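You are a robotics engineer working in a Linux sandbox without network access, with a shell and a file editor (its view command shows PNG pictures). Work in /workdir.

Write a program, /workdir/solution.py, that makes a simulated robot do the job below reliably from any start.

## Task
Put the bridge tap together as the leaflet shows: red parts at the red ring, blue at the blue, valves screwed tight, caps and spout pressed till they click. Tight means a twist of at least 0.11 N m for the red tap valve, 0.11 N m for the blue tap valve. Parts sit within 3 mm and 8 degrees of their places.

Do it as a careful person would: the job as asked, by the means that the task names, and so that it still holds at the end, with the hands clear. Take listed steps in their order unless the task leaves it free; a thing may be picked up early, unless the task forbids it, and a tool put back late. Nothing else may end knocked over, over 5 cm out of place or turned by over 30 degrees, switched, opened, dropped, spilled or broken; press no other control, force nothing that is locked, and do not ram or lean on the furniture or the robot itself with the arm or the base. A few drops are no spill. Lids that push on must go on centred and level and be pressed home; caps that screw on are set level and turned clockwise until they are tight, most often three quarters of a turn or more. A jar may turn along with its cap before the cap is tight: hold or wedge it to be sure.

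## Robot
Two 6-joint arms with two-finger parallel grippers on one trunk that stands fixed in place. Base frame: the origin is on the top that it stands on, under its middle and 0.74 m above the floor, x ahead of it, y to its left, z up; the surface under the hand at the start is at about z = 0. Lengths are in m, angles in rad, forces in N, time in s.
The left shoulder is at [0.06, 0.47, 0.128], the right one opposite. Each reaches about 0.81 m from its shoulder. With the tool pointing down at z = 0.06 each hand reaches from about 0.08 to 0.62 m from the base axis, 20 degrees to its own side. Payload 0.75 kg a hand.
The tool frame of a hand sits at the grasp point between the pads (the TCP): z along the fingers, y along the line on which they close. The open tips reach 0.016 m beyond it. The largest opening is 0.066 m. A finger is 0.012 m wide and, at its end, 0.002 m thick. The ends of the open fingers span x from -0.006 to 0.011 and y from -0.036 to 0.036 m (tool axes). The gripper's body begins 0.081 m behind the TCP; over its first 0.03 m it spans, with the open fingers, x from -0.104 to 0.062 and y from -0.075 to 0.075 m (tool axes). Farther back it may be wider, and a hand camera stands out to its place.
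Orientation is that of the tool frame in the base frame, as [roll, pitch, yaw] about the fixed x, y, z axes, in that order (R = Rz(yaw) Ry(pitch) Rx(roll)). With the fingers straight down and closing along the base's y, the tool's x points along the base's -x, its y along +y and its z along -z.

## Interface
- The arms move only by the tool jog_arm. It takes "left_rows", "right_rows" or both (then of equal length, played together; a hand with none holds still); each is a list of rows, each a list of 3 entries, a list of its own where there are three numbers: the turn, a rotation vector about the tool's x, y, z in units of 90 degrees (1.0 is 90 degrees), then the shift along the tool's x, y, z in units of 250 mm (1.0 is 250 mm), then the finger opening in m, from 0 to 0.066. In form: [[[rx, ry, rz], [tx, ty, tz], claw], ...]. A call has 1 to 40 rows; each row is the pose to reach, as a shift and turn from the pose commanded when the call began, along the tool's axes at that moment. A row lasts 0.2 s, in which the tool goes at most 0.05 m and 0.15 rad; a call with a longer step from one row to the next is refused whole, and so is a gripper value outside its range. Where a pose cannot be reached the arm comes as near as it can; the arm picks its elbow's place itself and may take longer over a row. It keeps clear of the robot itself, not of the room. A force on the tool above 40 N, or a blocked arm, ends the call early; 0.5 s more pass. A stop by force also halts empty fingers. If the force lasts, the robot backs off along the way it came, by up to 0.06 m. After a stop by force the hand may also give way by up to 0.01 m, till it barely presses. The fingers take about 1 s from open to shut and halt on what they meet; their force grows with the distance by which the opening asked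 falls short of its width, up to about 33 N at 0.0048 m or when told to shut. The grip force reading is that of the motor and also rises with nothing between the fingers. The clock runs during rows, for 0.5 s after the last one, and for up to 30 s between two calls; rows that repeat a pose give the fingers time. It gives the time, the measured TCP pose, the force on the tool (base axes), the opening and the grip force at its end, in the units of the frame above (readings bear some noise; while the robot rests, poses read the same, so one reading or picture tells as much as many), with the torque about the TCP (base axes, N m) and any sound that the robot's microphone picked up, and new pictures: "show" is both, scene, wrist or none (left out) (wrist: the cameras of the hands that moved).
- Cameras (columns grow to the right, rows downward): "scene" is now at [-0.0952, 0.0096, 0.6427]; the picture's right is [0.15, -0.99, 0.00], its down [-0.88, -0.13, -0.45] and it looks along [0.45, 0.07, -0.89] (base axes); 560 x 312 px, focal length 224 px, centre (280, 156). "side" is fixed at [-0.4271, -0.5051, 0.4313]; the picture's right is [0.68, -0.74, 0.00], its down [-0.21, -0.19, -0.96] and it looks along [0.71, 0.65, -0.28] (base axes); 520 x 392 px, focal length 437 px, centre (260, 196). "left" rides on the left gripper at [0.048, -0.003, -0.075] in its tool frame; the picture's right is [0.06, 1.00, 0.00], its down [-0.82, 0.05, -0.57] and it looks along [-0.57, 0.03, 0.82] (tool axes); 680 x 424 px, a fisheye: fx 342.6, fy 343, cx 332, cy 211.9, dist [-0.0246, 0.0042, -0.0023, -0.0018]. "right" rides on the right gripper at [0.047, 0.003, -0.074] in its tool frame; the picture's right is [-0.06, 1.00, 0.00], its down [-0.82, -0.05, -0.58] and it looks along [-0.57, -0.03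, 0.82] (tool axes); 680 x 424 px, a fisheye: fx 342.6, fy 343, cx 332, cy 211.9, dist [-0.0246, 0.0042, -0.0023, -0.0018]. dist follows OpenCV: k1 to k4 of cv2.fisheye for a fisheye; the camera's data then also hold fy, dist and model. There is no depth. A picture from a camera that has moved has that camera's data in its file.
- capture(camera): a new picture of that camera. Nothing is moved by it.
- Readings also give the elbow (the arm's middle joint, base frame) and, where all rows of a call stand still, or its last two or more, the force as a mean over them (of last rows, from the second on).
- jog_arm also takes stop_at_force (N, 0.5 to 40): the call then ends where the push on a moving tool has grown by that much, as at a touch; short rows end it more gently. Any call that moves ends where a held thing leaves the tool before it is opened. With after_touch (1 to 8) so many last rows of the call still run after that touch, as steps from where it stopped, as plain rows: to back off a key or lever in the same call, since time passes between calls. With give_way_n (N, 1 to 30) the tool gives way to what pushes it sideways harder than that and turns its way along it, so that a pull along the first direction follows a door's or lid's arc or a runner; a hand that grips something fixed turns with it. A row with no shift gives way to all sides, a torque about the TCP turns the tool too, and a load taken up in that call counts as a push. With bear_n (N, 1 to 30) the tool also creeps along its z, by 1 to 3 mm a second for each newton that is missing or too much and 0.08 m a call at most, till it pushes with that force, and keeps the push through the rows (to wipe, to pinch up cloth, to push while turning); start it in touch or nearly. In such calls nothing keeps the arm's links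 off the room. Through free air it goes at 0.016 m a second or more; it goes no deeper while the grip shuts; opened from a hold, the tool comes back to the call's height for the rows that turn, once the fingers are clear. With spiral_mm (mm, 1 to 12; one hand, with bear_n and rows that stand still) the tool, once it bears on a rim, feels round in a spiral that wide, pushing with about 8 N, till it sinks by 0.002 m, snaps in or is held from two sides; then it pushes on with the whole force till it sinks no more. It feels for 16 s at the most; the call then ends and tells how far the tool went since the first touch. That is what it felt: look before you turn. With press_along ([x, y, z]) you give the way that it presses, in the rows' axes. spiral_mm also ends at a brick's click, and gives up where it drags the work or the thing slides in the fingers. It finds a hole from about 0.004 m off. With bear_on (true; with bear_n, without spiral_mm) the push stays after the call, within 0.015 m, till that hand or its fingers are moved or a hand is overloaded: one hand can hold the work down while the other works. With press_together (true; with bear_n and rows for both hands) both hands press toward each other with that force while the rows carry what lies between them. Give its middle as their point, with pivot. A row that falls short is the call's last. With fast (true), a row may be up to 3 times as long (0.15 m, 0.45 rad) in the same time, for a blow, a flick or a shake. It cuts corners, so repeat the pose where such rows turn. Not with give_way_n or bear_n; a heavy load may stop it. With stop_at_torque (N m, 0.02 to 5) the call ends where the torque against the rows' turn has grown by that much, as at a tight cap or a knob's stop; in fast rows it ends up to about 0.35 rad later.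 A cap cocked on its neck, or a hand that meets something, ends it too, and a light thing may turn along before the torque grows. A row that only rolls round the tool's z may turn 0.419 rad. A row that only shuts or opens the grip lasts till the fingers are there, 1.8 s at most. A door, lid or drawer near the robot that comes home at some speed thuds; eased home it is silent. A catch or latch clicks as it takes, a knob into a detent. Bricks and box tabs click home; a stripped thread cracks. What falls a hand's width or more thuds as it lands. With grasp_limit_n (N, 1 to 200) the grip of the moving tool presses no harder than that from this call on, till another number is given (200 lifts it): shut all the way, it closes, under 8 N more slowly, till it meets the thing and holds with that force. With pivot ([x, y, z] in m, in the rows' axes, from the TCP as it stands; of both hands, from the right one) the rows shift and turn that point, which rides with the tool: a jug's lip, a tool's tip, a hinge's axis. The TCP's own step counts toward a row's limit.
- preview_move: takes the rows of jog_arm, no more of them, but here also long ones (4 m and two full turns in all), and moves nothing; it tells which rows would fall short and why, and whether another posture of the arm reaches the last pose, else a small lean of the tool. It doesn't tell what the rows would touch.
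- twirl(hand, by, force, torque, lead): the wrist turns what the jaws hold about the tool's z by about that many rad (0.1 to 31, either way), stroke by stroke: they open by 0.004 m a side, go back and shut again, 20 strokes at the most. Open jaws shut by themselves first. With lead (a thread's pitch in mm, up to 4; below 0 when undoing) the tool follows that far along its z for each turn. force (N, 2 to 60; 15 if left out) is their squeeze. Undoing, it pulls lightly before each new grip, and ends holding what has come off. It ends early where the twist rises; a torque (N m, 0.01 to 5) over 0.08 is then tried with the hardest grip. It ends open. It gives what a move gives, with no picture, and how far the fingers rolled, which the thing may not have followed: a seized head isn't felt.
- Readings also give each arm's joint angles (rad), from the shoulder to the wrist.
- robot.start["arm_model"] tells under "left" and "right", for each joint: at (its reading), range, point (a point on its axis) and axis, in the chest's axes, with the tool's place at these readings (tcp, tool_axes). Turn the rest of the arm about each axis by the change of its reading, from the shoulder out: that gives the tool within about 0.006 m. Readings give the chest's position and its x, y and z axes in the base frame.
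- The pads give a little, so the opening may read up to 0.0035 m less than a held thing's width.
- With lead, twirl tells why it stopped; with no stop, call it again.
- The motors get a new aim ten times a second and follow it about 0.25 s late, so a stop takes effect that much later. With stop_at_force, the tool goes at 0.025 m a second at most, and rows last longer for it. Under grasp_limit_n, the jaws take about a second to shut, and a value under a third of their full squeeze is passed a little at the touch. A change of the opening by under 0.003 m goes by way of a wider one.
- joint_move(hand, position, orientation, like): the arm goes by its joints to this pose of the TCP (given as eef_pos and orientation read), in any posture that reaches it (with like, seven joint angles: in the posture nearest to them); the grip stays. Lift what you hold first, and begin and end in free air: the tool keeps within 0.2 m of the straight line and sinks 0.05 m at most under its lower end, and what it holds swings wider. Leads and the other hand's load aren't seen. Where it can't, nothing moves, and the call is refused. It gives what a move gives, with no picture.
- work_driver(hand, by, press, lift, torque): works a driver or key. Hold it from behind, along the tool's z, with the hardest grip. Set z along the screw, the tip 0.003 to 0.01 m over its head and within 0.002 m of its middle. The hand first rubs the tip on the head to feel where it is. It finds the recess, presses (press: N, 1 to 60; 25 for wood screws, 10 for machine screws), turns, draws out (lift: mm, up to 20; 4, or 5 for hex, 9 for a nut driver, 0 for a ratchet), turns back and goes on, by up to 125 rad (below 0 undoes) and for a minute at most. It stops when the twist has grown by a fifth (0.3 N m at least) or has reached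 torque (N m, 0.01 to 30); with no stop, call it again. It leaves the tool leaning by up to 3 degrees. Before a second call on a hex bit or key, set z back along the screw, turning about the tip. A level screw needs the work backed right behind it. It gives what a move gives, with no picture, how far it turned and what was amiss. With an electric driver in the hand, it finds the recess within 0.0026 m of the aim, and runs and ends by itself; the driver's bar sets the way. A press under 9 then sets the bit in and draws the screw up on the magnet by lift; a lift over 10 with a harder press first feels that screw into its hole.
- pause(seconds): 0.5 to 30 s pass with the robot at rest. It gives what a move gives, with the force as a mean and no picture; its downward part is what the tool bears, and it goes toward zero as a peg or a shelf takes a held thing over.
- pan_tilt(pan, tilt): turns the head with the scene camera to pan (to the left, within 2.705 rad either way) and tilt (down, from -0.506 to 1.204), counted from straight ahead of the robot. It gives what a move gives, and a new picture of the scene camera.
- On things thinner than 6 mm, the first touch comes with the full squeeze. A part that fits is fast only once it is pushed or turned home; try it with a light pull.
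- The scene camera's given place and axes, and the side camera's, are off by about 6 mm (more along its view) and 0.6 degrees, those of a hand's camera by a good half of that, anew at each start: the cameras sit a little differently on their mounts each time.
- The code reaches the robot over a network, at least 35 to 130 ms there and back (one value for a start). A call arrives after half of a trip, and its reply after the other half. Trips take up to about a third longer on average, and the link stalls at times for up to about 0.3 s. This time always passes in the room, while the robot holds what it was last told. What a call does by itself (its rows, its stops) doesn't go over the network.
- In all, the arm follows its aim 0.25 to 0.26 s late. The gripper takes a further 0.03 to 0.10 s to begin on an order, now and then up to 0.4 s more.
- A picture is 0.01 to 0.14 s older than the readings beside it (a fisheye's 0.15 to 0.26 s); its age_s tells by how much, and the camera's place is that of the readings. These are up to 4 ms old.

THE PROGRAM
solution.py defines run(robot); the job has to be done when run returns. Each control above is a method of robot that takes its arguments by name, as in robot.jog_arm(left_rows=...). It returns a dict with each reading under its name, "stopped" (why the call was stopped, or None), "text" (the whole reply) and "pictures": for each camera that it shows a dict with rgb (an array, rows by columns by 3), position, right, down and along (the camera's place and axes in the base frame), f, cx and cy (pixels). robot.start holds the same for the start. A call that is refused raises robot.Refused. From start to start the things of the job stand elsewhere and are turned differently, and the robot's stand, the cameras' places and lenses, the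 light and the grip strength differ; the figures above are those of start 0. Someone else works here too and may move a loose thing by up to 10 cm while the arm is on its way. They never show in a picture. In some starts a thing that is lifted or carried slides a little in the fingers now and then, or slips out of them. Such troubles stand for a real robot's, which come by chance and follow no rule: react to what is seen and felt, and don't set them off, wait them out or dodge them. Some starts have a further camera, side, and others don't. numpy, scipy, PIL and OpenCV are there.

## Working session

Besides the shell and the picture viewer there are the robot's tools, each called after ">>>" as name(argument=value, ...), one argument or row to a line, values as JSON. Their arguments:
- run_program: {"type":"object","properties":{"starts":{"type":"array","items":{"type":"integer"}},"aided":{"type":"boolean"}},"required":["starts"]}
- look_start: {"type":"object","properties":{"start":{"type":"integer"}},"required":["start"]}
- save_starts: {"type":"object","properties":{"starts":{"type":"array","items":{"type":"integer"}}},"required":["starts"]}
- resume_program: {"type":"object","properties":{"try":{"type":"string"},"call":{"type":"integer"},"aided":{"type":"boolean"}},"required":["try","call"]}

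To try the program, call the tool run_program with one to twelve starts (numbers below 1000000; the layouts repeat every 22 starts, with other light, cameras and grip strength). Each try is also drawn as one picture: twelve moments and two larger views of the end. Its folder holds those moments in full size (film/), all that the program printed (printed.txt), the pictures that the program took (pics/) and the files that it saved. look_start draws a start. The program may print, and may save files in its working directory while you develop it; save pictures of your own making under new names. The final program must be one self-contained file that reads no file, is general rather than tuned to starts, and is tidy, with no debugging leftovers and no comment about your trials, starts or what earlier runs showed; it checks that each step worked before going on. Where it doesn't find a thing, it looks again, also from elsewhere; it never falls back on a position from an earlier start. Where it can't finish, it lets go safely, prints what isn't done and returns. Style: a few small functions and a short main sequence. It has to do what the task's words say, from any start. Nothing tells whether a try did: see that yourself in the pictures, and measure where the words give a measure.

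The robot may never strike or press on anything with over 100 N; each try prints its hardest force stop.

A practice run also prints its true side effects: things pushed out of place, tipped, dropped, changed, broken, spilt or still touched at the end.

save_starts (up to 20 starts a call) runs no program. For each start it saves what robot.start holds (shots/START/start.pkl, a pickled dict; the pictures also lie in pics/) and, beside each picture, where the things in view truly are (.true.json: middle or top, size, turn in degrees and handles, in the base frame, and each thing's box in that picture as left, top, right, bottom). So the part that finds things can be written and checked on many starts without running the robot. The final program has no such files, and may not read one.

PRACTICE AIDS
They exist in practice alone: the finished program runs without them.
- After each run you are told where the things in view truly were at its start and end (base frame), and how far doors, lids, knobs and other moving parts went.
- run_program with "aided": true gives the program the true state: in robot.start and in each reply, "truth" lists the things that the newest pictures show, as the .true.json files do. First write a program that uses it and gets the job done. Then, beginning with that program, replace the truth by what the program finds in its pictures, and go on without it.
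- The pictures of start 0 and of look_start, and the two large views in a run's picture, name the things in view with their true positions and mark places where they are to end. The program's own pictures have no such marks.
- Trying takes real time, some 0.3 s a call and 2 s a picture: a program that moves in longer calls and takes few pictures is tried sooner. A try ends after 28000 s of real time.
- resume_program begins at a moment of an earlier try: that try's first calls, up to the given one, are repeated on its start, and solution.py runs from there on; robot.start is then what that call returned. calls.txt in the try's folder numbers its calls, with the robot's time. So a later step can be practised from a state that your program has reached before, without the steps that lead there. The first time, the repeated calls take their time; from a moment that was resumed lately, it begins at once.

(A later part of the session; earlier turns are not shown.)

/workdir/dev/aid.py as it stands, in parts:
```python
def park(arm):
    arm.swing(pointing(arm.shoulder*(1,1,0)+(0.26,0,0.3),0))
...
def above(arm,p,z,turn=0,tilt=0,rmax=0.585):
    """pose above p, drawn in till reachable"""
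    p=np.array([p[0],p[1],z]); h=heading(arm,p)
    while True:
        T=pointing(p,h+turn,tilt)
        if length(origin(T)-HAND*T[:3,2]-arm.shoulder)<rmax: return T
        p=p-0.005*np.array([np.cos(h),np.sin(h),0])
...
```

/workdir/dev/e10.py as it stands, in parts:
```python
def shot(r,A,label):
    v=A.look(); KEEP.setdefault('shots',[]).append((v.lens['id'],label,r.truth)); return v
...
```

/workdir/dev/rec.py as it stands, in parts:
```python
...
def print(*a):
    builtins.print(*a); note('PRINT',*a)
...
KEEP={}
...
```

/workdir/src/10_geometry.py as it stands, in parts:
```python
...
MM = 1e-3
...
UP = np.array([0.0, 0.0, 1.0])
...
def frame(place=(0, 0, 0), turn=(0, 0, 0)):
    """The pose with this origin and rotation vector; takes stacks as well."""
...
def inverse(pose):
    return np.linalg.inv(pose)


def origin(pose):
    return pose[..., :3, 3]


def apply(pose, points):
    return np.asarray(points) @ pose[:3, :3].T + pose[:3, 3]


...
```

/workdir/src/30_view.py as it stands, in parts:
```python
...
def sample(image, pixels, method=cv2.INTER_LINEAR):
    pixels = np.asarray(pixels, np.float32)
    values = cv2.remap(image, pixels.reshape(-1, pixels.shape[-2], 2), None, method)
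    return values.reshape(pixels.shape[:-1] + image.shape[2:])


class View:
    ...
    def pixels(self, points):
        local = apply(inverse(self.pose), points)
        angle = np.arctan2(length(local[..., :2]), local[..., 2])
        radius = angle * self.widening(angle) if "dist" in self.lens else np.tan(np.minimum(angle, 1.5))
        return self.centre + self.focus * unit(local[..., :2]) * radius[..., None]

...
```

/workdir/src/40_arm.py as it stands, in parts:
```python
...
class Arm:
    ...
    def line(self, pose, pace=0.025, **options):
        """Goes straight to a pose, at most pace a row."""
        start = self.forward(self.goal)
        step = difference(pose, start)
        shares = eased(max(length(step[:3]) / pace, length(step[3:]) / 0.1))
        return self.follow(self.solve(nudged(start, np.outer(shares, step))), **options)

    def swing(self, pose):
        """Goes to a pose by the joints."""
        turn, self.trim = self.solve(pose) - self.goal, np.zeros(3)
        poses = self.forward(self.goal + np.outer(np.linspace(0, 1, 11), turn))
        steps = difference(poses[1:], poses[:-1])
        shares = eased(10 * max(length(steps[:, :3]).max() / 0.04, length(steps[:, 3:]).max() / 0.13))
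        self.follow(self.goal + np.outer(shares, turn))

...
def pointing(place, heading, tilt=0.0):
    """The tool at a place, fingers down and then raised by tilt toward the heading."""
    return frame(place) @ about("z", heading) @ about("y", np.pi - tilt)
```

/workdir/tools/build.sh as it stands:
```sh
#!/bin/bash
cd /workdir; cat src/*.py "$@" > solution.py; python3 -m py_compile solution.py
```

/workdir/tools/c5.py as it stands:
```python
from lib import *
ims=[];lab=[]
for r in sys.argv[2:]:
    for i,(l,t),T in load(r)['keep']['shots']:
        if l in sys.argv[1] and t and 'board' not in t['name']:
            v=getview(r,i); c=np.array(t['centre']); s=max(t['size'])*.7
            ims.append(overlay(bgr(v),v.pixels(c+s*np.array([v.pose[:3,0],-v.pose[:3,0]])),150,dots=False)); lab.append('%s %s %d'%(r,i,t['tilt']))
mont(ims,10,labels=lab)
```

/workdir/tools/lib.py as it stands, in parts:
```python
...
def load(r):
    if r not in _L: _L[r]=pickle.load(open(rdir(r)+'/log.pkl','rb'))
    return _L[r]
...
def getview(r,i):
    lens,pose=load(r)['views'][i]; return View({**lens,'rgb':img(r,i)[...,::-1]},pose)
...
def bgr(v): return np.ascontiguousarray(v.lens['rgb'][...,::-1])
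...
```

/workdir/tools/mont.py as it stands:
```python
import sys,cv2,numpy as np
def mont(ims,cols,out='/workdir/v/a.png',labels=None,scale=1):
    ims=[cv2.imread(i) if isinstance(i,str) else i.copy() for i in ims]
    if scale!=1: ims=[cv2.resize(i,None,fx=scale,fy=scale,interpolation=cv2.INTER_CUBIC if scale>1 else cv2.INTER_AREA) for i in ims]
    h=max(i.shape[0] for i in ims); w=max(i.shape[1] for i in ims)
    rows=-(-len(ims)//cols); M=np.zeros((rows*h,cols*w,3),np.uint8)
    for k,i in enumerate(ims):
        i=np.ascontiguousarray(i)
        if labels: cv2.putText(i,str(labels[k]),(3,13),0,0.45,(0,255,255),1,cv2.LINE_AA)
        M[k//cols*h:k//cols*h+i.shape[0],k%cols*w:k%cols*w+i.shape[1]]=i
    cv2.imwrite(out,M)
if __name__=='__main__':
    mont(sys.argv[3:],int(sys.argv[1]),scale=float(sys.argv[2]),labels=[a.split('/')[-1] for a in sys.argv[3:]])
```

View /workdir/v/a.png

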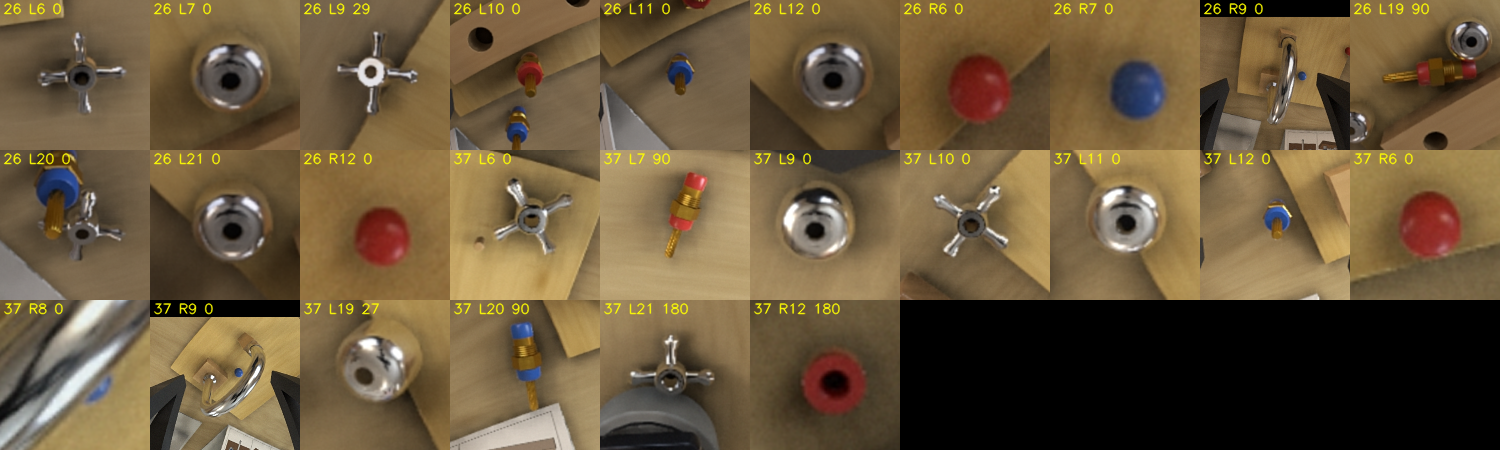

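```bash
cd /workdir && cat >> dev/e10.py <<'E'
    if abs(origin(B.body)[1]-0.203)<0.02:
        B.cur.swing(above(B.cur,origin(B.cur.pose),0.28)); park(B.cur)
        c=np.array([0.33,0.17,0.22]); L.claw=0.02
        R.swing(pointing([0.33,-0.16,0.27],np.pi/2,1.15))
        for h in (0,-np.pi/2,-np.pi*.99):
            L.swing(pointing(c,h)); shot(r,R,('hand',None)); KEEP.setdefault('hand',[]).append(L.pose)
E
tools/build.sh dev/rec.py dev/aid.py dev/e10.py
```

```text
(no output)
```

>>> run_program(
  starts=[23,25,28,31,33,38,39,41,42,43],
  aided=true,
)

```text
start 23: the program ran to its end; ended at 151 s after 94 calls; force stops 0; side effects: none; picture: runs/020_start23/film.png
truly, at the start (base frame, m): bridge tap body middle [0.284, -0.045, 0.047], turned -171.0 degrees; valve shroud middle [0.19, 0.162, 0.022], turned 102.0 degrees; cross head middle [0.143, 0.286, 0.01], turned 166.0 degrees; valve shroud middle [0.314, 0.445, 0.013], turned 138.0 degrees; cross head middle [0.486, 0.315, 0.011], turned 35.0 degrees; red tap valve middle [0.329, 0.217, 0.05], turned -141.0 degrees; red index cap middle [0.291, -0.3, 0.017], turned -66.0 degrees; blue tap valve middle [0.331, 0.158, 0.05], turned -176.0 degrees; blue index cap middle [0.422, -0.313, 0.017], turned -176.0 degrees; swan neck spout middle [0.332, -0.372, 0.102], turned -102.0 degrees; bridge tap parts board middle [0.325, 0.275, 0.021], turned -90.0 degrees; bridge tap parts board middle [0.299, -0.324, 0.05], turned -102.0 degrees; bridge tap leaflet middle [0.623, -0.093, 0.133], turned -88.0 degrees
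truly, at the end (base frame, m): bridge tap body middle [0.284, -0.045, 0.047], turned -171.0 degrees; valve shroud middle [0.19, 0.162, 0.022], turned 102.0 degrees; cross head middle [0.161, 0.233, 0.011], turned -152.0 degrees; valve shroud middle [0.353, 0.441, 0.013], turned 137.0 degrees; cross head middle [0.486, 0.315, 0.011], turned 35.0 degrees; red tap valve middle [0.329, 0.217, 0.05], turned -141.0 degrees; red index cap middle [0.291, -0.3, 0.017], turned -66.0 degrees; blue tap valve middle [0.331, 0.158, 0.05], turned -176.0 degrees; blue index cap middle [0.422, -0.313, 0.017], turned -176.0 degrees; swan neck spout middle [0.332, -0.372, 0.102], turned -102.0 degrees; bridge tap parts board middle [0.325, 0.275, 0.021], turned -90.0 degrees; bridge tap parts board middle [0.299, -0.324, 0.05], turned -102.0 degrees; brown spares box left lid wing middle [0.439, -0.709, 0.002], turned to 0.0 degrees (shut 90.0, open 0.0); brown spares box tuck flap middle [0.56, -0.618, 0.002], turned to -0.0 degrees (shut 90.0, open 0.0)
truly, parts that move: brown spares box left lid wing turns from 90 (shut) to 0 (open) degrees: 0 at the start, 0 to 0 on the way, 0 at the end; brown spares box tuck flap turns from 90 (shut) to 0 (open) degrees: -0 at the start, -0 to -0 on the way, -0 at the end; brown spares box lid turns from 90 (shut) to 0 (open) degrees: -0 at the start, -0 to -0 on the way, -0 at the end; brown spares box left back ear turns from 90 (shut) to 0 (open) degrees: 0 at the start, 0 to 0 on the way, 0 at the end

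start 25: the program ran to its end; ended at 214 s after 126 calls; force stops 0; side effects: none; picture: runs/020_start25/film.png
truly, at the start (base frame, m): bridge tap body middle [0.274, 0.048, 0.047], turned -2.0 degrees; valve shroud middle [0.411, 0.17, 0.013], turned 93.0 degrees; cross head middle [0.332, 0.358, 0.019], turned -30.0 degrees; valve shroud middle [0.299, 0.179, 0.013], turned 154.0 degrees; cross head middle [0.137, 0.203, 0.01], turned 50.0 degrees; red tap valve middle [0.501, 0.413, 0.041], turned 144.0 degrees; red index cap middle [0.168, -0.145, 0.017], turned -165.0 degrees; blue tap valve middle [0.372, 0.276, 0.053], turned -99.0 degrees; blue index cap middle [0.467, -0.109, 0.008], turned 167.0 degrees; swan neck spout middle [0.292, -0.262, 0.102], turned -84.0 degrees; bridge tap parts board middle [0.325, 0.375, 0.021], turned -90.0 degrees; bridge tap parts board middle [0.246, -0.227, 0.05], turned -84.0 degrees; bridge tap leaflet middle [0.623, 0.064, 0.133], turned -93.0 degrees
truly, at the end (base frame, m): bridge tap body middle [0.274, 0.048, 0.047], turned -2.0 degrees; valve shroud middle [0.468, 0.135, 0.013], turned 117.0 degrees; cross head middle [0.332, 0.358, 0.019], turned -30.0 degrees; valve shroud middle [0.299, 0.179, 0.013], turned 154.0 degrees; cross head middle [0.141, 0.237, 0.01], turned 134.0 degrees; red tap valve middle [0.576, 0.385, 0.011], turned 164.0 degrees; red index cap middle [0.152, -0.167, 0.017], turned 99.0 degrees; blue tap valve middle [0.372, 0.276, 0.053], turned -99.0 degrees; blue index cap middle [0.467, -0.109, 0.008], turned 167.0 degrees; swan neck spout middle [0.292, -0.262, 0.102], turned -84.0 degrees; bridge tap parts board middle [0.246, -0.227, 0.05], turned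 -84.0 degrees; bridge tap parts board middle [0.325, 0.375, 0.021], turned -90.0 degrees
truly, parts that move: brown spares box left lid wing turns from 90 (shut) to 0 (open) degrees: 0 at the start, 0 to 0 on the way, 0 at the end; brown spares box tuck flap turns from 90 (shut) to 0 (open) degrees: -0 at the start, -0 to -0 on the way, -0 at the end; brown spares box left back ear turns from 90 (shut) to 0 (open) degrees: 0 at the start, 0 to 0 on the way, 0 at the end; brown spares box lid turns from 90 (shut) to 0 (open) degrees: -0 at the start, -0 to -0 on the way, -0 at the end

start 28: the program ran to its end; ended at 207 s after 124 calls; force stops 0; side effects: none; picture: runs/020_start28/film.png
truly, at the start (base frame, m): bridge tap body middle [0.285, -0.012, 0.047], turned -93.0 degrees; valve shroud middle [0.443, 0.097, 0.013], turned 113.0 degrees; cross head middle [0.195, 0.269, 0.019], turned -68.0 degrees; valve shroud middle [0.104, 0.119, 0.013], turned 103.0 degrees; cross head middle [0.366, 0.447, 0.014], turned -129.0 degrees; red tap valve middle [0.379, 0.354, 0.054], turned -88.0 degrees; red index cap middle [0.267, -0.35, 0.017], turned 161.0 degrees; blue tap valve middle [0.434, 0.322, 0.05], turned -33.0 degrees; blue index cap middle [0.43, -0.307, 0.017], turned 5.0 degrees; swan neck spout middle [0.324, -0.399, 0.102], turned -97.0 degrees; bridge tap parts board middle [0.301, 0.306, 0.021], turned -88.0 degrees; bridge tap leaflet middle [0.599, -0.103, 0.133], turned -92.0 degrees; bridge tap parts board middle [0.287, -0.355, 0.05], turned -97.0 degrees
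truly, at the end (base frame, m): bridge tap body middle [0.285, -0.012, 0.047], turned -93.0 degrees; valve shroud middle [0.443, 0.097, 0.013], turned 113.0 degrees; cross head middle [0.172, 0.287, 0.019], turned -179.0 degrees; valve shroud middle [0.154, -0.028, 0.013], turned 71.0 degrees; cross head middle [0.366, 0.447, 0.014], turned -129.0 degrees; red tap valve middle [0.372, 0.395, 0.052], turned -22.0 degrees; red index cap middle [0.267, -0.35, 0.017], turned 161.0 degrees; blue tap valve middle [0.433, 0.322, 0.05], turned -33.0 degrees; blue index cap middle [0.43, -0.308, 0.017], turned 21.0 degrees; swan neck spout middle [0.324, -0.399, 0.102], turned -97.0 degrees; bridge tap parts board middle [0.301, 0.306, 0.021], turned -88.0 degrees; bridge tap parts board middle [0.287, -0.355, 0.05], turned -97.0 degrees; bridge tap leaflet middle [0.599, -0.103, 0.133], turned -92.0 degrees
truly, parts that move: brown spares box left lid wing turns from 90 (shut) to 0 (open) degrees: 0 at the start, 0 to 0 on the way, 0 at the end; brown spares box tuck flap turns from 90 (shut) to 0 (open) degrees: -0 at the start, -0 to -0 on the way, -0 at the end; brown spares box lid turns from 90 (shut) to 0 (open) degrees: -0 at the start, -0 to -0 on the way, -0 at the end; brown spares box left back ear turns from 90 (shut) to 0 (open) degrees: 0 at the start, 0 to 0 on the way, 0 at the end

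start 31: the program ran to its end; ended at 200 s after 116 calls; force stops 0; side effects: none; picture: runs/020_start31/film.png
truly, at the start (base frame, m): bridge tap body middle [0.224, -0.026, 0.047], turned -149.0 degrees; valve shroud middle [0.483, 0.245, 0.02], turned -129.0 degrees; cross head middle [0.277, 0.396, 0.019], turned 54.0 degrees; valve shroud middle [0.066, 0.278, 0.013], turned -131.0 degrees; cross head middle [0.198, 0.184, 0.019], turned 138.0 degrees; red tap valve middle [0.444, 0.321, 0.05], turned 1.0 degrees; red index cap middle [0.268, -0.203, 0.008], turned 33.0 degrees; blue tap valve middle [0.369, 0.242, 0.053], turned 20.0 degrees; blue index cap middle [0.447, -0.314, 0.017], turned 106.0 degrees; swan neck spout middle [0.385, -0.42, 0.102], turned -88.0 degrees; bridge tap parts board middle [0.325, 0.275, 0.021], turned -90.0 degrees; bridge tap parts board middle [0.342, -0.382, 0.05], turned -88.0 degrees; bridge tap leaflet middle [0.615, -0.019, 0.133], turned -92.0 degrees
truly, at the end (base frame, m): bridge tap body middle [0.224, -0.026, 0.047], turned -149.0 degrees; valve shroud middle [0.484, 0.246, 0.019], turned -129.0 degrees; cross head middle [0.337, 0.484, 0.01], turned -84.0 degrees; valve shroud middle [0.066, 0.278, 0.013], turned -131.0 degrees; cross head middle [0.198, 0.184, 0.019], turned 138.0 degrees; red tap valve middle [0.45, 0.351, 0.02], turned 32.0 degrees; red index cap middle [0.394, -0.096, 0.01], turned 66.0 degrees; blue tap valve middle [0.318, 0.228, 0.02], turned -96.0 degrees; blue index cap middle [0.447, -0.314, 0.017], turned 106.0 degrees; swan neck spout middle [0.385, -0.42, 0.102], turned -88.0 degrees; bridge tap leaflet middle [0.615, -0.019, 0.133], turned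 -92.0 degrees; bridge tap parts board middle [0.342, -0.382, 0.05], turned -88.0 degrees; bridge tap parts board middle [0.325, 0.275, 0.021], turned -90.0 degrees
truly, parts that move: brown spares box left lid wing turns from 90 (shut) to 0 (open) degrees: 0 at the start, 0 to 0 on the way, 0 at the end; brown spares box tuck flap turns from 90 (shut) to 0 (open) degrees: -0 at the start, -0 to -0 on the way, -0 at the end; brown spares box lid turns from 90 (shut) to 0 (open) degrees: -0 at the start, -0 to -0 on the way, -0 at the end; brown spares box left back ear turns from 90 (shut) to 0 (open) degrees: 0 at the start, 0 to 0 on the way, 0 at the end

start 33: the program ran to its end; ended at 170 s after 102 calls; force stops 0; side effects: none; picture: runs/020_start33/film.png
truly, at the start (base frame, m): bridge tap body middle [0.297, 0.11, 0.047], turned -85.0 degrees; valve shroud middle [0.468, 0.44, 0.022], turned 148.0 degrees; cross head middle [0.343, 0.4, 0.019], turned -104.0 degrees; valve shroud middle [0.427, 0.304, 0.022], turned 145.0 degrees; cross head middle [0.125, 0.235, 0.01], turned 126.0 degrees; red tap valve middle [0.293, 0.522, 0.05], turned -121.0 degrees; red index cap middle [0.278, -0.14, 0.017], turned -165.0 degrees; blue tap valve middle [0.336, 0.335, 0.05], turned 20.0 degrees; blue index cap middle [0.45, -0.152, 0.017], turned 147.0 degrees; swan neck spout middle [0.357, -0.22, 0.102], turned -85.0 degrees; bridge tap parts board middle [0.312, -0.184, 0.05], turned -85.0 degrees; bridge tap parts board middle [0.325, 0.425, 0.021], turned -90.0 degrees; bridge tap leaflet middle [0.618, 0.056, 0.133], turned -79.0 degrees
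truly, at the end (base frame, m): bridge tap body middle [0.297, 0.11, 0.047], turned -85.0 degrees; valve shroud middle [0.554, 0.439, 0.013], turned 54.0 degrees; cross head middle [0.343, 0.4, 0.019], turned -104.0 degrees; valve shroud middle [0.427, 0.304, 0.022], turned 145.0 degrees; cross head middle [-0.003, 0.191, 0.01], turned 71.0 degrees; red tap valve middle [0.329, 0.576, 0.011], turned 118.0 degrees; red index cap middle [0.278, -0.14, 0.017], turned -165.0 degrees; blue tap valve middle [0.336, 0.335, 0.05], turned 20.0 degrees; blue index cap middle [0.45, -0.152, 0.017], turned 147.0 degrees; swan neck spout middle [0.357, -0.22, 0.102], turned -85.0 degrees; brown spares box left lid wing middle [0.439, -0.559, 0.002], turned to 0.0 degrees (shut 90.0, open 0.0); brown spares box left back ear middle [0.425, -0.658, 0.002], turned to 0.0 degrees (shut 90.0, open 0.0); brown spares box tuck flap middle [0.56, -0.468, 0.002], turned to -0.0 degrees (shut 90.0, open 0.0); brown spares box lid middle [0.56, -0.561, 0.002], turned to -0.0 degrees (shut 90.0, open 0.0); blue hinge carton middle [0.23, -0.73, 0.01], turned 86.0 degrees; bridge tap parts board middle [0.312, -0.184, 0.05], turned -85.0 degrees
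truly, parts that move: brown spares box left lid wing turns from 90 (shut) to 0 (open) degrees: 0 at the start, 0 to 0 on the way, 0 at the end; brown spares box left back ear turns from 90 (shut) to 0 (open) degrees: 0 at the start, 0 to 0 on the way, 0 at the end; brown spares box tuck flap turns from 90 (shut) to 0 (open) degrees: -0 at the start, -0 to -0 on the way, -0 at the end; brown spares box lid turns from 90 (shut) to 0 (open) degrees: -0 at the start, -0 to -0 on the way, -0 at the end

start 38: the program ran to its end; ended at 189 s after 114 calls; force stops 0; side effects: none; picture: runs/020_start38/film.png
truly, at the start (base frame, m): bridge tap body middle [0.231, -0.033, 0.047], turned -10.0 degrees; valve shroud middle [0.326, 0.264, 0.022], turned -2.0 degrees; cross head middle [0.486, 0.267, 0.014], turned -130.0 degrees; valve shroud middle [0.157, 0.262, 0.018], turned 174.0 degrees; cross head middle [0.063, 0.279, 0.01], turned 27.0 degrees; red tap valve middle [0.313, 0.341, 0.05], turned 23.0 degrees; red index cap middle [0.197, -0.315, 0.017], turned -127.0 degrees; blue tap valve middle [0.405, 0.172, 0.053], turned -76.0 degrees; blue index cap middle [0.361, -0.288, 0.017], turned -145.0 degrees; swan neck spout middle [0.359, -0.403, 0.102], turned -92.0 degrees; bridge tap parts board middle [0.325, 0.275, 0.021], turned -90.0 degrees; bridge tap parts board middle [0.319, -0.362, 0.05], turned -92.0 degrees; bridge tap leaflet middle [0.613, -0.045, 0.133], turned -97.0 degrees
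truly, at the end (base frame, m): bridge tap body middle [0.231, -0.033, 0.047], turned -10.0 degrees; valve shroud middle [0.335, 0.254, 0.022], turned -1.0 degrees; cross head middle [0.486, 0.267, 0.014], turned -130.0 degrees; valve shroud middle [0.157, 0.262, 0.018], turned 174.0 degrees; cross head middle [0.063, 0.279, 0.01], turned 27.0 degrees; red tap valve middle [0.345, 0.334, 0.02], turned -167.0 degrees; red index cap middle [0.247, -0.283, 0.018], turned 40.0 degrees; blue tap valve middle [0.405, 0.172, 0.052], turned -75.0 degrees; blue index cap middle [0.361, -0.288, 0.017], turned -145.0 degrees; swan neck spout middle [0.359, -0.403, 0.102], turned -92.0 degrees; bridge tap parts board middle [0.319, -0.362, 0.05], turned -92.0 degrees; bridge tap parts board middle [0.325, 0.275, 0.021], turned -90.0 degrees
truly, parts that move: brown spares box left lid wing turns from 90 (shut) to 0 (open) degrees: 0 at the start, 0 to 0 on the way, 0 at the end; brown spares box tuck flap turns from 90 (shut) to 0 (open) degrees: -0 at the start, -0 to -0 on the way, -0 at the end; brown spares box lid turns from 90 (shut) to 0 (open) degrees: -0 at the start, -0 to -0 on the way, -0 at the end; brown spares box left back ear turns from 90 (shut) to 0 (open) degrees: 0 at the start, 0 to 0 on the way, 0 at the end

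start 39: the program ran to its end; ended at 225 s after 131 calls; force stops 0; side effects: none; picture: runs/020_start39/film.png
truly, at the start (base frame, m): bridge tap body middle [0.189, 0.203, 0.047], turned -157.0 degrees; valve shroud middle [0.522, 0.528, 0.013], turned 64.0 degrees; cross head middle [0.18, 0.586, 0.019], turned 24.0 degrees; valve shroud middle [0.441, 0.109, 0.013], turned 150.0 degrees; cross head middle [0.276, 0.54, 0.019], turned 155.0 degrees; red tap valve middle [0.438, 0.508, 0.05], turned 166.0 degrees; red index cap middle [0.202, -0.114, 0.017], turned -11.0 degrees; blue tap valve middle [0.484, 0.443, 0.041], turned -112.0 degrees; blue index cap middle [0.305, -0.037, 0.017], turned 60.0 degrees; swan neck spout middle [0.349, -0.169, 0.102], turned -82.0 degrees; brown spares box left lid wing middle [0.439, -0.509, 0.002], turned to 0.0 degrees (shut 90.0, open 0.0); brown spares box left back ear middle [0.425, -0.608, 0.002], turned to 0.0 degrees (shut 90.0, open 0.0); brown spares box lid middle [0.56, -0.511, 0.002], turned to -0.0 degrees (shut 90.0, open 0.0); brown spares box tuck flap middle [0.56, -0.418, 0.002], turned to -0.0 degrees (shut 90.0, open 0.0); bridge tap parts board middle [0.316, 0.485, 0.021], turned -89.0 degrees; brown spares box back wall middle [0.56, -0.607, 0.002], turned to -0.0 degrees (shut 90.0, open 0.0)
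truly, at the end (base frame, m): bridge tap body middle [0.189, 0.203, 0.047], turned -157.0 degrees; valve shroud middle [0.698, 0.491, 0.013], turned 88.0 degrees; cross head middle [0.18, 0.586, 0.019], turned 24.0 degrees; valve shroud middle [0.441, 0.109, 0.013], turned 150.0 degrees; cross head middle [0.255, 0.541, 0.019], turned -40.0 degrees; red tap valve middle [0.482, 0.471, 0.012], turned 57.0 degrees; red index cap middle [0.263, -0.056, 0.017], turned -7.0 degrees; blue tap valve middle [0.484, 0.443, 0.041], turned -112.0 degrees; blue index cap middle [0.305, -0.037, 0.017], turned 60.0 degrees; swan neck spout middle [0.349, -0.169, 0.102], turned -82.0 degrees; bridge tap parts board middle [0.302, -0.135, 0.05], turned -82.0 degrees; bridge tap leaflet middle [0.617, 0.117, 0.133], turned -95.0 degrees; bridge tap parts board middle [0.315, 0.485, 0.021], turned -89.0 degrees; brown spares box tuck flap middle [0.56, -0.418, 0.002], turned to -0.0 degrees (shut 90.0, open 0.0)
truly, parts that move: brown spares box left lid wing turns from 90 (shut) to 0 (open) degrees: 0 at the start, 0 to 0 on the way, 0 at the end; brown spares box left back ear turns from 90 (shut) to 0 (open) degrees: 0 at the start, 0 to 0 on the way, 0 at the end; brown spares box lid turns from 90 (shut) to 0 (open) degrees: -0 at the start, -0 to -0 on the way, -0 at the end; brown spares box tuck flap turns from 90 (shut) to 0 (open) degrees: -0 at the start, -0 to -0 on the way, -0 at the end; brown spares box back wall turns from 90 (shut) to 0 (open) degrees: -0 at the start, -0 to -0 on the way, -0 at the end; brown spares box left inner wall turns from 90 (shut) to 0 (open) degrees: 0 at the start, 0 to 0 on the way, 0 at the end; brown spares box left wall top turns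 from 90 (shut) to 0 (open) degrees: 0 at the start, 0 to 0 on the way, 0 at the end

start 41: the program ran to its end; ended at 191 s after 114 calls; force stops 0; side effects: none; picture: runs/020_start41/film.png
truly, at the start (base frame, m): bridge tap body middle [0.244, 0.063, 0.047], turned -33.0 degrees; valve shroud middle [0.346, 0.377, 0.022], turned 76.0 degrees; cross head middle [0.251, 0.477, 0.019], turned 130.0 degrees; valve shroud middle [0.49, 0.448, 0.018], turned -55.0 degrees; cross head middle [0.094, 0.321, 0.01], turned 112.0 degrees; red tap valve middle [0.462, 0.375, 0.05], turned 104.0 degrees; red index cap middle [0.266, -0.139, 0.017], turned 151.0 degrees; blue tap valve middle [0.449, 0.26, 0.05], turned 158.0 degrees; blue index cap middle [0.478, -0.218, 0.009], turned -58.0 degrees; swan neck spout middle [0.336, -0.27, 0.102], turned -90.0 degrees; bridge tap parts board middle [0.325, 0.375, 0.021], turned -90.0 degrees; bridge tap parts board middle [0.295, -0.23, 0.05], turned -90.0 degrees; bridge tap leaflet middle [0.622, 0.078, 0.133], turned -89.0 degrees
truly, at the end (base frame, m): bridge tap body middle [0.244, 0.063, 0.047], turned -33.0 degrees; valve shroud middle [0.357, 0.369, 0.022], turned 73.0 degrees; cross head middle [0.251, 0.477, 0.019], turned 130.0 degrees; valve shroud middle [0.49, 0.448, 0.018], turned -55.0 degrees; cross head middle [0.094, 0.321, 0.01], turned 112.0 degrees; red tap valve middle [0.462, 0.375, 0.05], turned 104.0 degrees; red index cap middle [0.253, -0.163, 0.017], turned 138.0 degrees; blue tap valve middle [0.41, 0.266, 0.02], turned 167.0 degrees; blue index cap middle [0.478, -0.218, 0.009], turned -58.0 degrees; swan neck spout middle [0.336, -0.27, 0.102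], turned -90.0 degrees; bridge tap parts board middle [0.295, -0.23, 0.05], turned -90.0 degrees; bridge tap parts board middle [0.325, 0.375, 0.021], turned -90.0 degrees
truly, parts that move: brown spares box left lid wing turns from 90 (shut) to 0 (open) degrees: 0 at the start, 0 to 0 on the way, 0 at the end; brown spares box tuck flap turns from 90 (shut) to 0 (open) degrees: -0 at the start, -0 to -0 on the way, -0 at the end; brown spares box left back ear turns from 90 (shut) to 0 (open) degrees: 0 at the start, 0 to 0 on the way, 0 at the end; brown spares box lid turns from 90 (shut) to 0 (open) degrees: -0 at the start, -0 to -0 on the way, -0 at the end

start 42: the program ran to its end; ended at 214 s after 126 calls; force stops 0; side effects: none; picture: runs/020_start42/film.png
truly, at the start (base frame, m): bridge tap body middle [0.23, -0.033, 0.047], turned 176.0 degrees; valve shroud middle [0.205, 0.357, 0.022], turned 130.0 degrees; cross head middle [0.087, 0.331, 0.01], turned 119.0 degrees; valve shroud middle [0.26, 0.106, 0.013], turned -108.0 degrees; cross head middle [0.163, 0.115, 0.01], turned -155.0 degrees; red tap valve middle [0.306, 0.424, 0.05], turned -77.0 degrees; red index cap middle [0.174, -0.2, 0.017], turned -33.0 degrees; blue tap valve middle [0.318, 0.275, 0.052], turned -16.0 degrees; blue index cap middle [0.412, -0.111, 0.008], turned -116.0 degrees; swan neck spout middle [0.304, -0.337, 0.102], turned -92.0 degrees; bridge tap leaflet middle [0.577, -0.015, 0.133], turned -84.0 degrees; bridge tap parts board middle [0.275, 0.325, 0.021], turned -90.0 degrees; bridge tap parts board middle [0.264, -0.295, 0.05], turned -92.0 degrees
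truly, at the end (base frame, m): bridge tap body middle [0.23, -0.033, 0.047], turned 176.0 degrees; valve shroud middle [0.205, 0.357, 0.022], turned 130.0 degrees; cross head middle [0.087, 0.331, 0.01], turned 119.0 degrees; valve shroud middle [0.37, 0.06, 0.019], turned 110.0 degrees; cross head middle [-0.043, 0.188, 0.01], turned 0.0 degrees; red tap valve middle [0.437, 0.473, 0.011], turned 27.0 degrees; red index cap middle [0.133, -0.157, 0.009], turned -3.0 degrees; blue tap valve middle [0.317, 0.275, 0.052], turned -16.0 degrees; blue index cap middle [0.412, -0.111, 0.008], turned -116.0 degrees; swan neck spout middle [0.304, -0.337, 0.102], turned -92.0 degrees; bridge tap parts board middle [0.264, -0.295, 0.05], turned -92.0 degrees; bridge tap parts board middle [0.275, 0.325, 0.021], turned -90.0 degrees
truly, parts that move: brown spares box left lid wing turns from 90 (shut) to 0 (open) degrees: 0 at the start, 0 to 0 on the way, 0 at the end; brown spares box tuck flap turns from 90 (shut) to 0 (open) degrees: -0 at the start, -0 to -0 on the way, -0 at the end; brown spares box lid turns from 90 (shut) to 0 (open) degrees: -0 at the start, -0 to -0 on the way, -0 at the end; brown spares box left back ear turns from 90 (shut) to 0 (open) degrees: 0 at the start, 0 to 0 on the way, 0 at the end

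start 43: the program ran to its end; ended at 219 s after 124 calls; force stops 0; side effects: none; picture: runs/020_start43/film.png
truly, at the start (base frame, m): bridge tap body middle [0.249, -0.028, 0.047], turned 80.0 degrees; valve shroud middle [0.406, 0.064, 0.013], turned 141.0 degrees; cross head middle [0.333, 0.428, 0.01], turned 37.0 degrees; valve shroud middle [0.05, 0.191, 0.013], turned -130.0 degrees; cross head middle [0.202, 0.376, 0.019], turned 87.0 degrees; red tap valve middle [0.452, 0.325, 0.05], turned -67.0 degrees; red index cap middle [0.168, -0.219, 0.017], turned -37.0 degrees; blue tap valve middle [0.425, 0.127, 0.041], turned 119.0 degrees; blue index cap middle [0.319, -0.224, 0.017], turned 57.0 degrees; swan neck spout middle [0.327, -0.36, 0.102], turned -89.0 degrees; bridge tap parts board middle [0.325, 0.275, 0.021], turned -90.0 degrees; bridge tap leaflet middle [0.588, -0.089, 0.133], turned -96.0 degrees; bridge tap parts board middle [0.285, -0.321, 0.05], turned -89.0 degrees
truly, at the end (base frame, m): bridge tap body middle [0.249, -0.028, 0.047], turned 80.0 degrees; valve shroud middle [0.406, 0.064, 0.013], turned 141.0 degrees; cross head middle [0.502, 0.447, 0.01], turned 177.0 degrees; valve shroud middle [0.084, 0.11, 0.018], turned 106.0 degrees; cross head middle [0.202, 0.377, 0.019], turned 86.0 degrees; red tap valve middle [0.452, 0.326, 0.05], turned -40.0 degrees; red index cap middle [0.375, -0.18, 0.009], turned -25.0 degrees; blue tap valve middle [0.425, 0.127, 0.041], turned 119.0 degrees; blue index cap middle [0.319, -0.224, 0.017], turned 57.0 degrees; swan neck spout middle [0.327, -0.36, 0.102], turned -89.0 degrees; bridge tap parts board middle [0.285, -0.321, 0.05], turned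 -89.0 degrees; bridge tap leaflet middle [0.588, -0.089, 0.133], turned -96.0 degrees; bridge tap parts board middle [0.325, 0.276, 0.021], turned -90.0 degrees
truly, parts that move: brown spares box left lid wing turns from 90 (shut) to 0 (open) degrees: 0 at the start, 0 to 0 on the way, 0 at the end; brown spares box tuck flap turns from 90 (shut) to 0 (open) degrees: -0 at the start, -0 to -0 on the way, -0 at the end; brown spares box lid turns from 90 (shut) to 0 (open) degrees: -0 at the start, -0 to -0 on the way, -0 at the end; brown spares box left back ear turns from 90 (shut) to 0 (open) degrees: 0 at the start, 0 to 0 on the way, 0 at the end
```

```bash
cd /workdir/tools; python3 c5.py dropped 23 25 28 31 33 38 39 41 42 43
```

```text
(no output)
```

View /workdir/v/a.png

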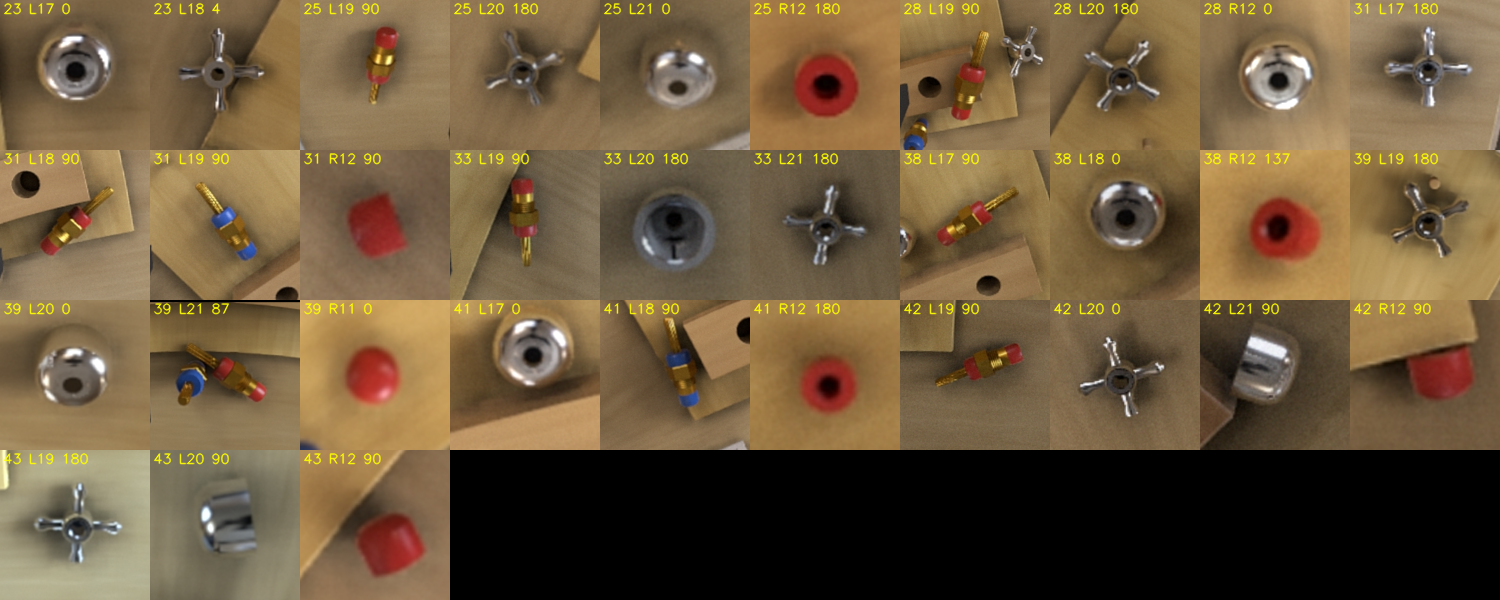

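```bash
cd /workdir/tools; cat > c6.py <<'E'
from lib import *
K=load(39)['keep']; ids=[i for i,(l,t),T in K['shots'] if l=='hand']; ims=[]
for i,T,ax in zip(ids,K['hand'],(0,1)):
    v=getview(39,i); k=2.6
    Y,Z=np.meshgrid(np.arange(-130*k,130*k)/k,np.arange(-230*k,30*k)/k); P=np.zeros(Y.shape+(3,)); P[...,ax]=Y; P[...,2]=Z
    im=sample(bgr(v),v.pixels(apply(T,MM*P)),cv2.INTER_CUBIC); im=(255*(im/255.)**.55).astype(np.uint8); g=im.copy()
    for x in range(-120,130,20): cv2.line(g,(int((x+130)*k),0),(int((x+130)*k),999),(0,255,0),1)
    for z in range(-220,30,20): cv2.line(g,(0,int((z+230)*k)),(999,int((z+230)*k)),(0,255,0),1)
    im=cv2.addWeighted(im,.85,g,.15,0)
    for z in range(-220,30,20): cv2.putText(im,str(z),(0,int((z+230)*k)),0,.4,(0,255,255),1)
    for x in range(-120,130,40): cv2.putText(im,str(x),(int((x+130)*k),670),0,.4,(0,255,255),1)
    ims.append(im); print(origin(inverse(T)@v.pose))
mont(ims,2)
K=load(39)['keep']; ims=[]
for r in (25,41):
  for i,(l,t),T in load(r)['keep']['shots']:
    if t and 'board' in t['name'] and t['centre'][1]>0:
        print(t); v=getview(r,i); k=2.2; P=frame([*t['centre'][:2],0],np.radians(t['yaw'])*UP)
        for z in ((41,) if r==25 else (9,)):
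            X,Y=np.meshgrid(np.arange(-150*k,150*k)/k,np.arange(170*k,-170*k,-1)/k)
            im=sample(bgr(v),v.pixels(apply(P,MM*np.dstack([X,Y,0*X+z]))),cv2.INTER_CUBIC); g=im.copy()
            for x in range(-140,150,20): cv2.line(g,(int((x+150)*k),0),(int((x+150)*k),999),(0,255,0),1)
            for y in range(-160,170,20): cv2.line(g,(0,int((170-y)*k)),(999,int((170-y)*k)),(0,255,0),1)
            im=cv2.addWeighted(im,.85,g,.15,0)
            for y in range(-160,170,20): cv2.putText(im,str(y),(0,int((170-y)*k)),0,.4,(0,255,255),1)
            for x in range(-120,130,40): cv2.putText(im,str(x),(int((x+150)*k),740),0,.4,(0,255,255),1)
            ims.append(im)
mont(ims,2,'/workdir/v/b.png'); print([t for t in load(25)['keep']['shots'][0][2] if 'leaf' in t['name'] or 'board' in t['name']])
E
python3 c6.py
```

```text
[ 0.01 -0.42 -0.04]
[-0.42 -0.01 -0.04]
{'name': 'bridge tap parts board', 'centre': [0.325, 0.375, 0.021], 'size': [0.25, 0.3, 0.041], 'yaw': -90.0, 'tilt': 0, 'foot_top_z': [0.0, 0.041]}
{'name': 'bridge tap parts board', 'centre': [0.325, 0.375, 0.021], 'size': [0.25, 0.3, 0.041], 'yaw': -90.0, 'tilt': 0, 'foot_top_z': [0.0, 0.041]}
[{'name': 'bridge tap parts board', 'centre': [0.325, 0.375, 0.021], 'size': [0.25, 0.3, 0.041], 'yaw': -90.0, 'tilt': 0, 'foot_top_z': [0.0, 0.041]}, {'name': 'bridge tap parts board', 'centre': [0.246, -0.227, 0.05], 'size': [0.25, 0.3, 0.1], 'yaw': -84.0, 'tilt': 0, 'foot_top_z': [0.0, 0.1]}]
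```

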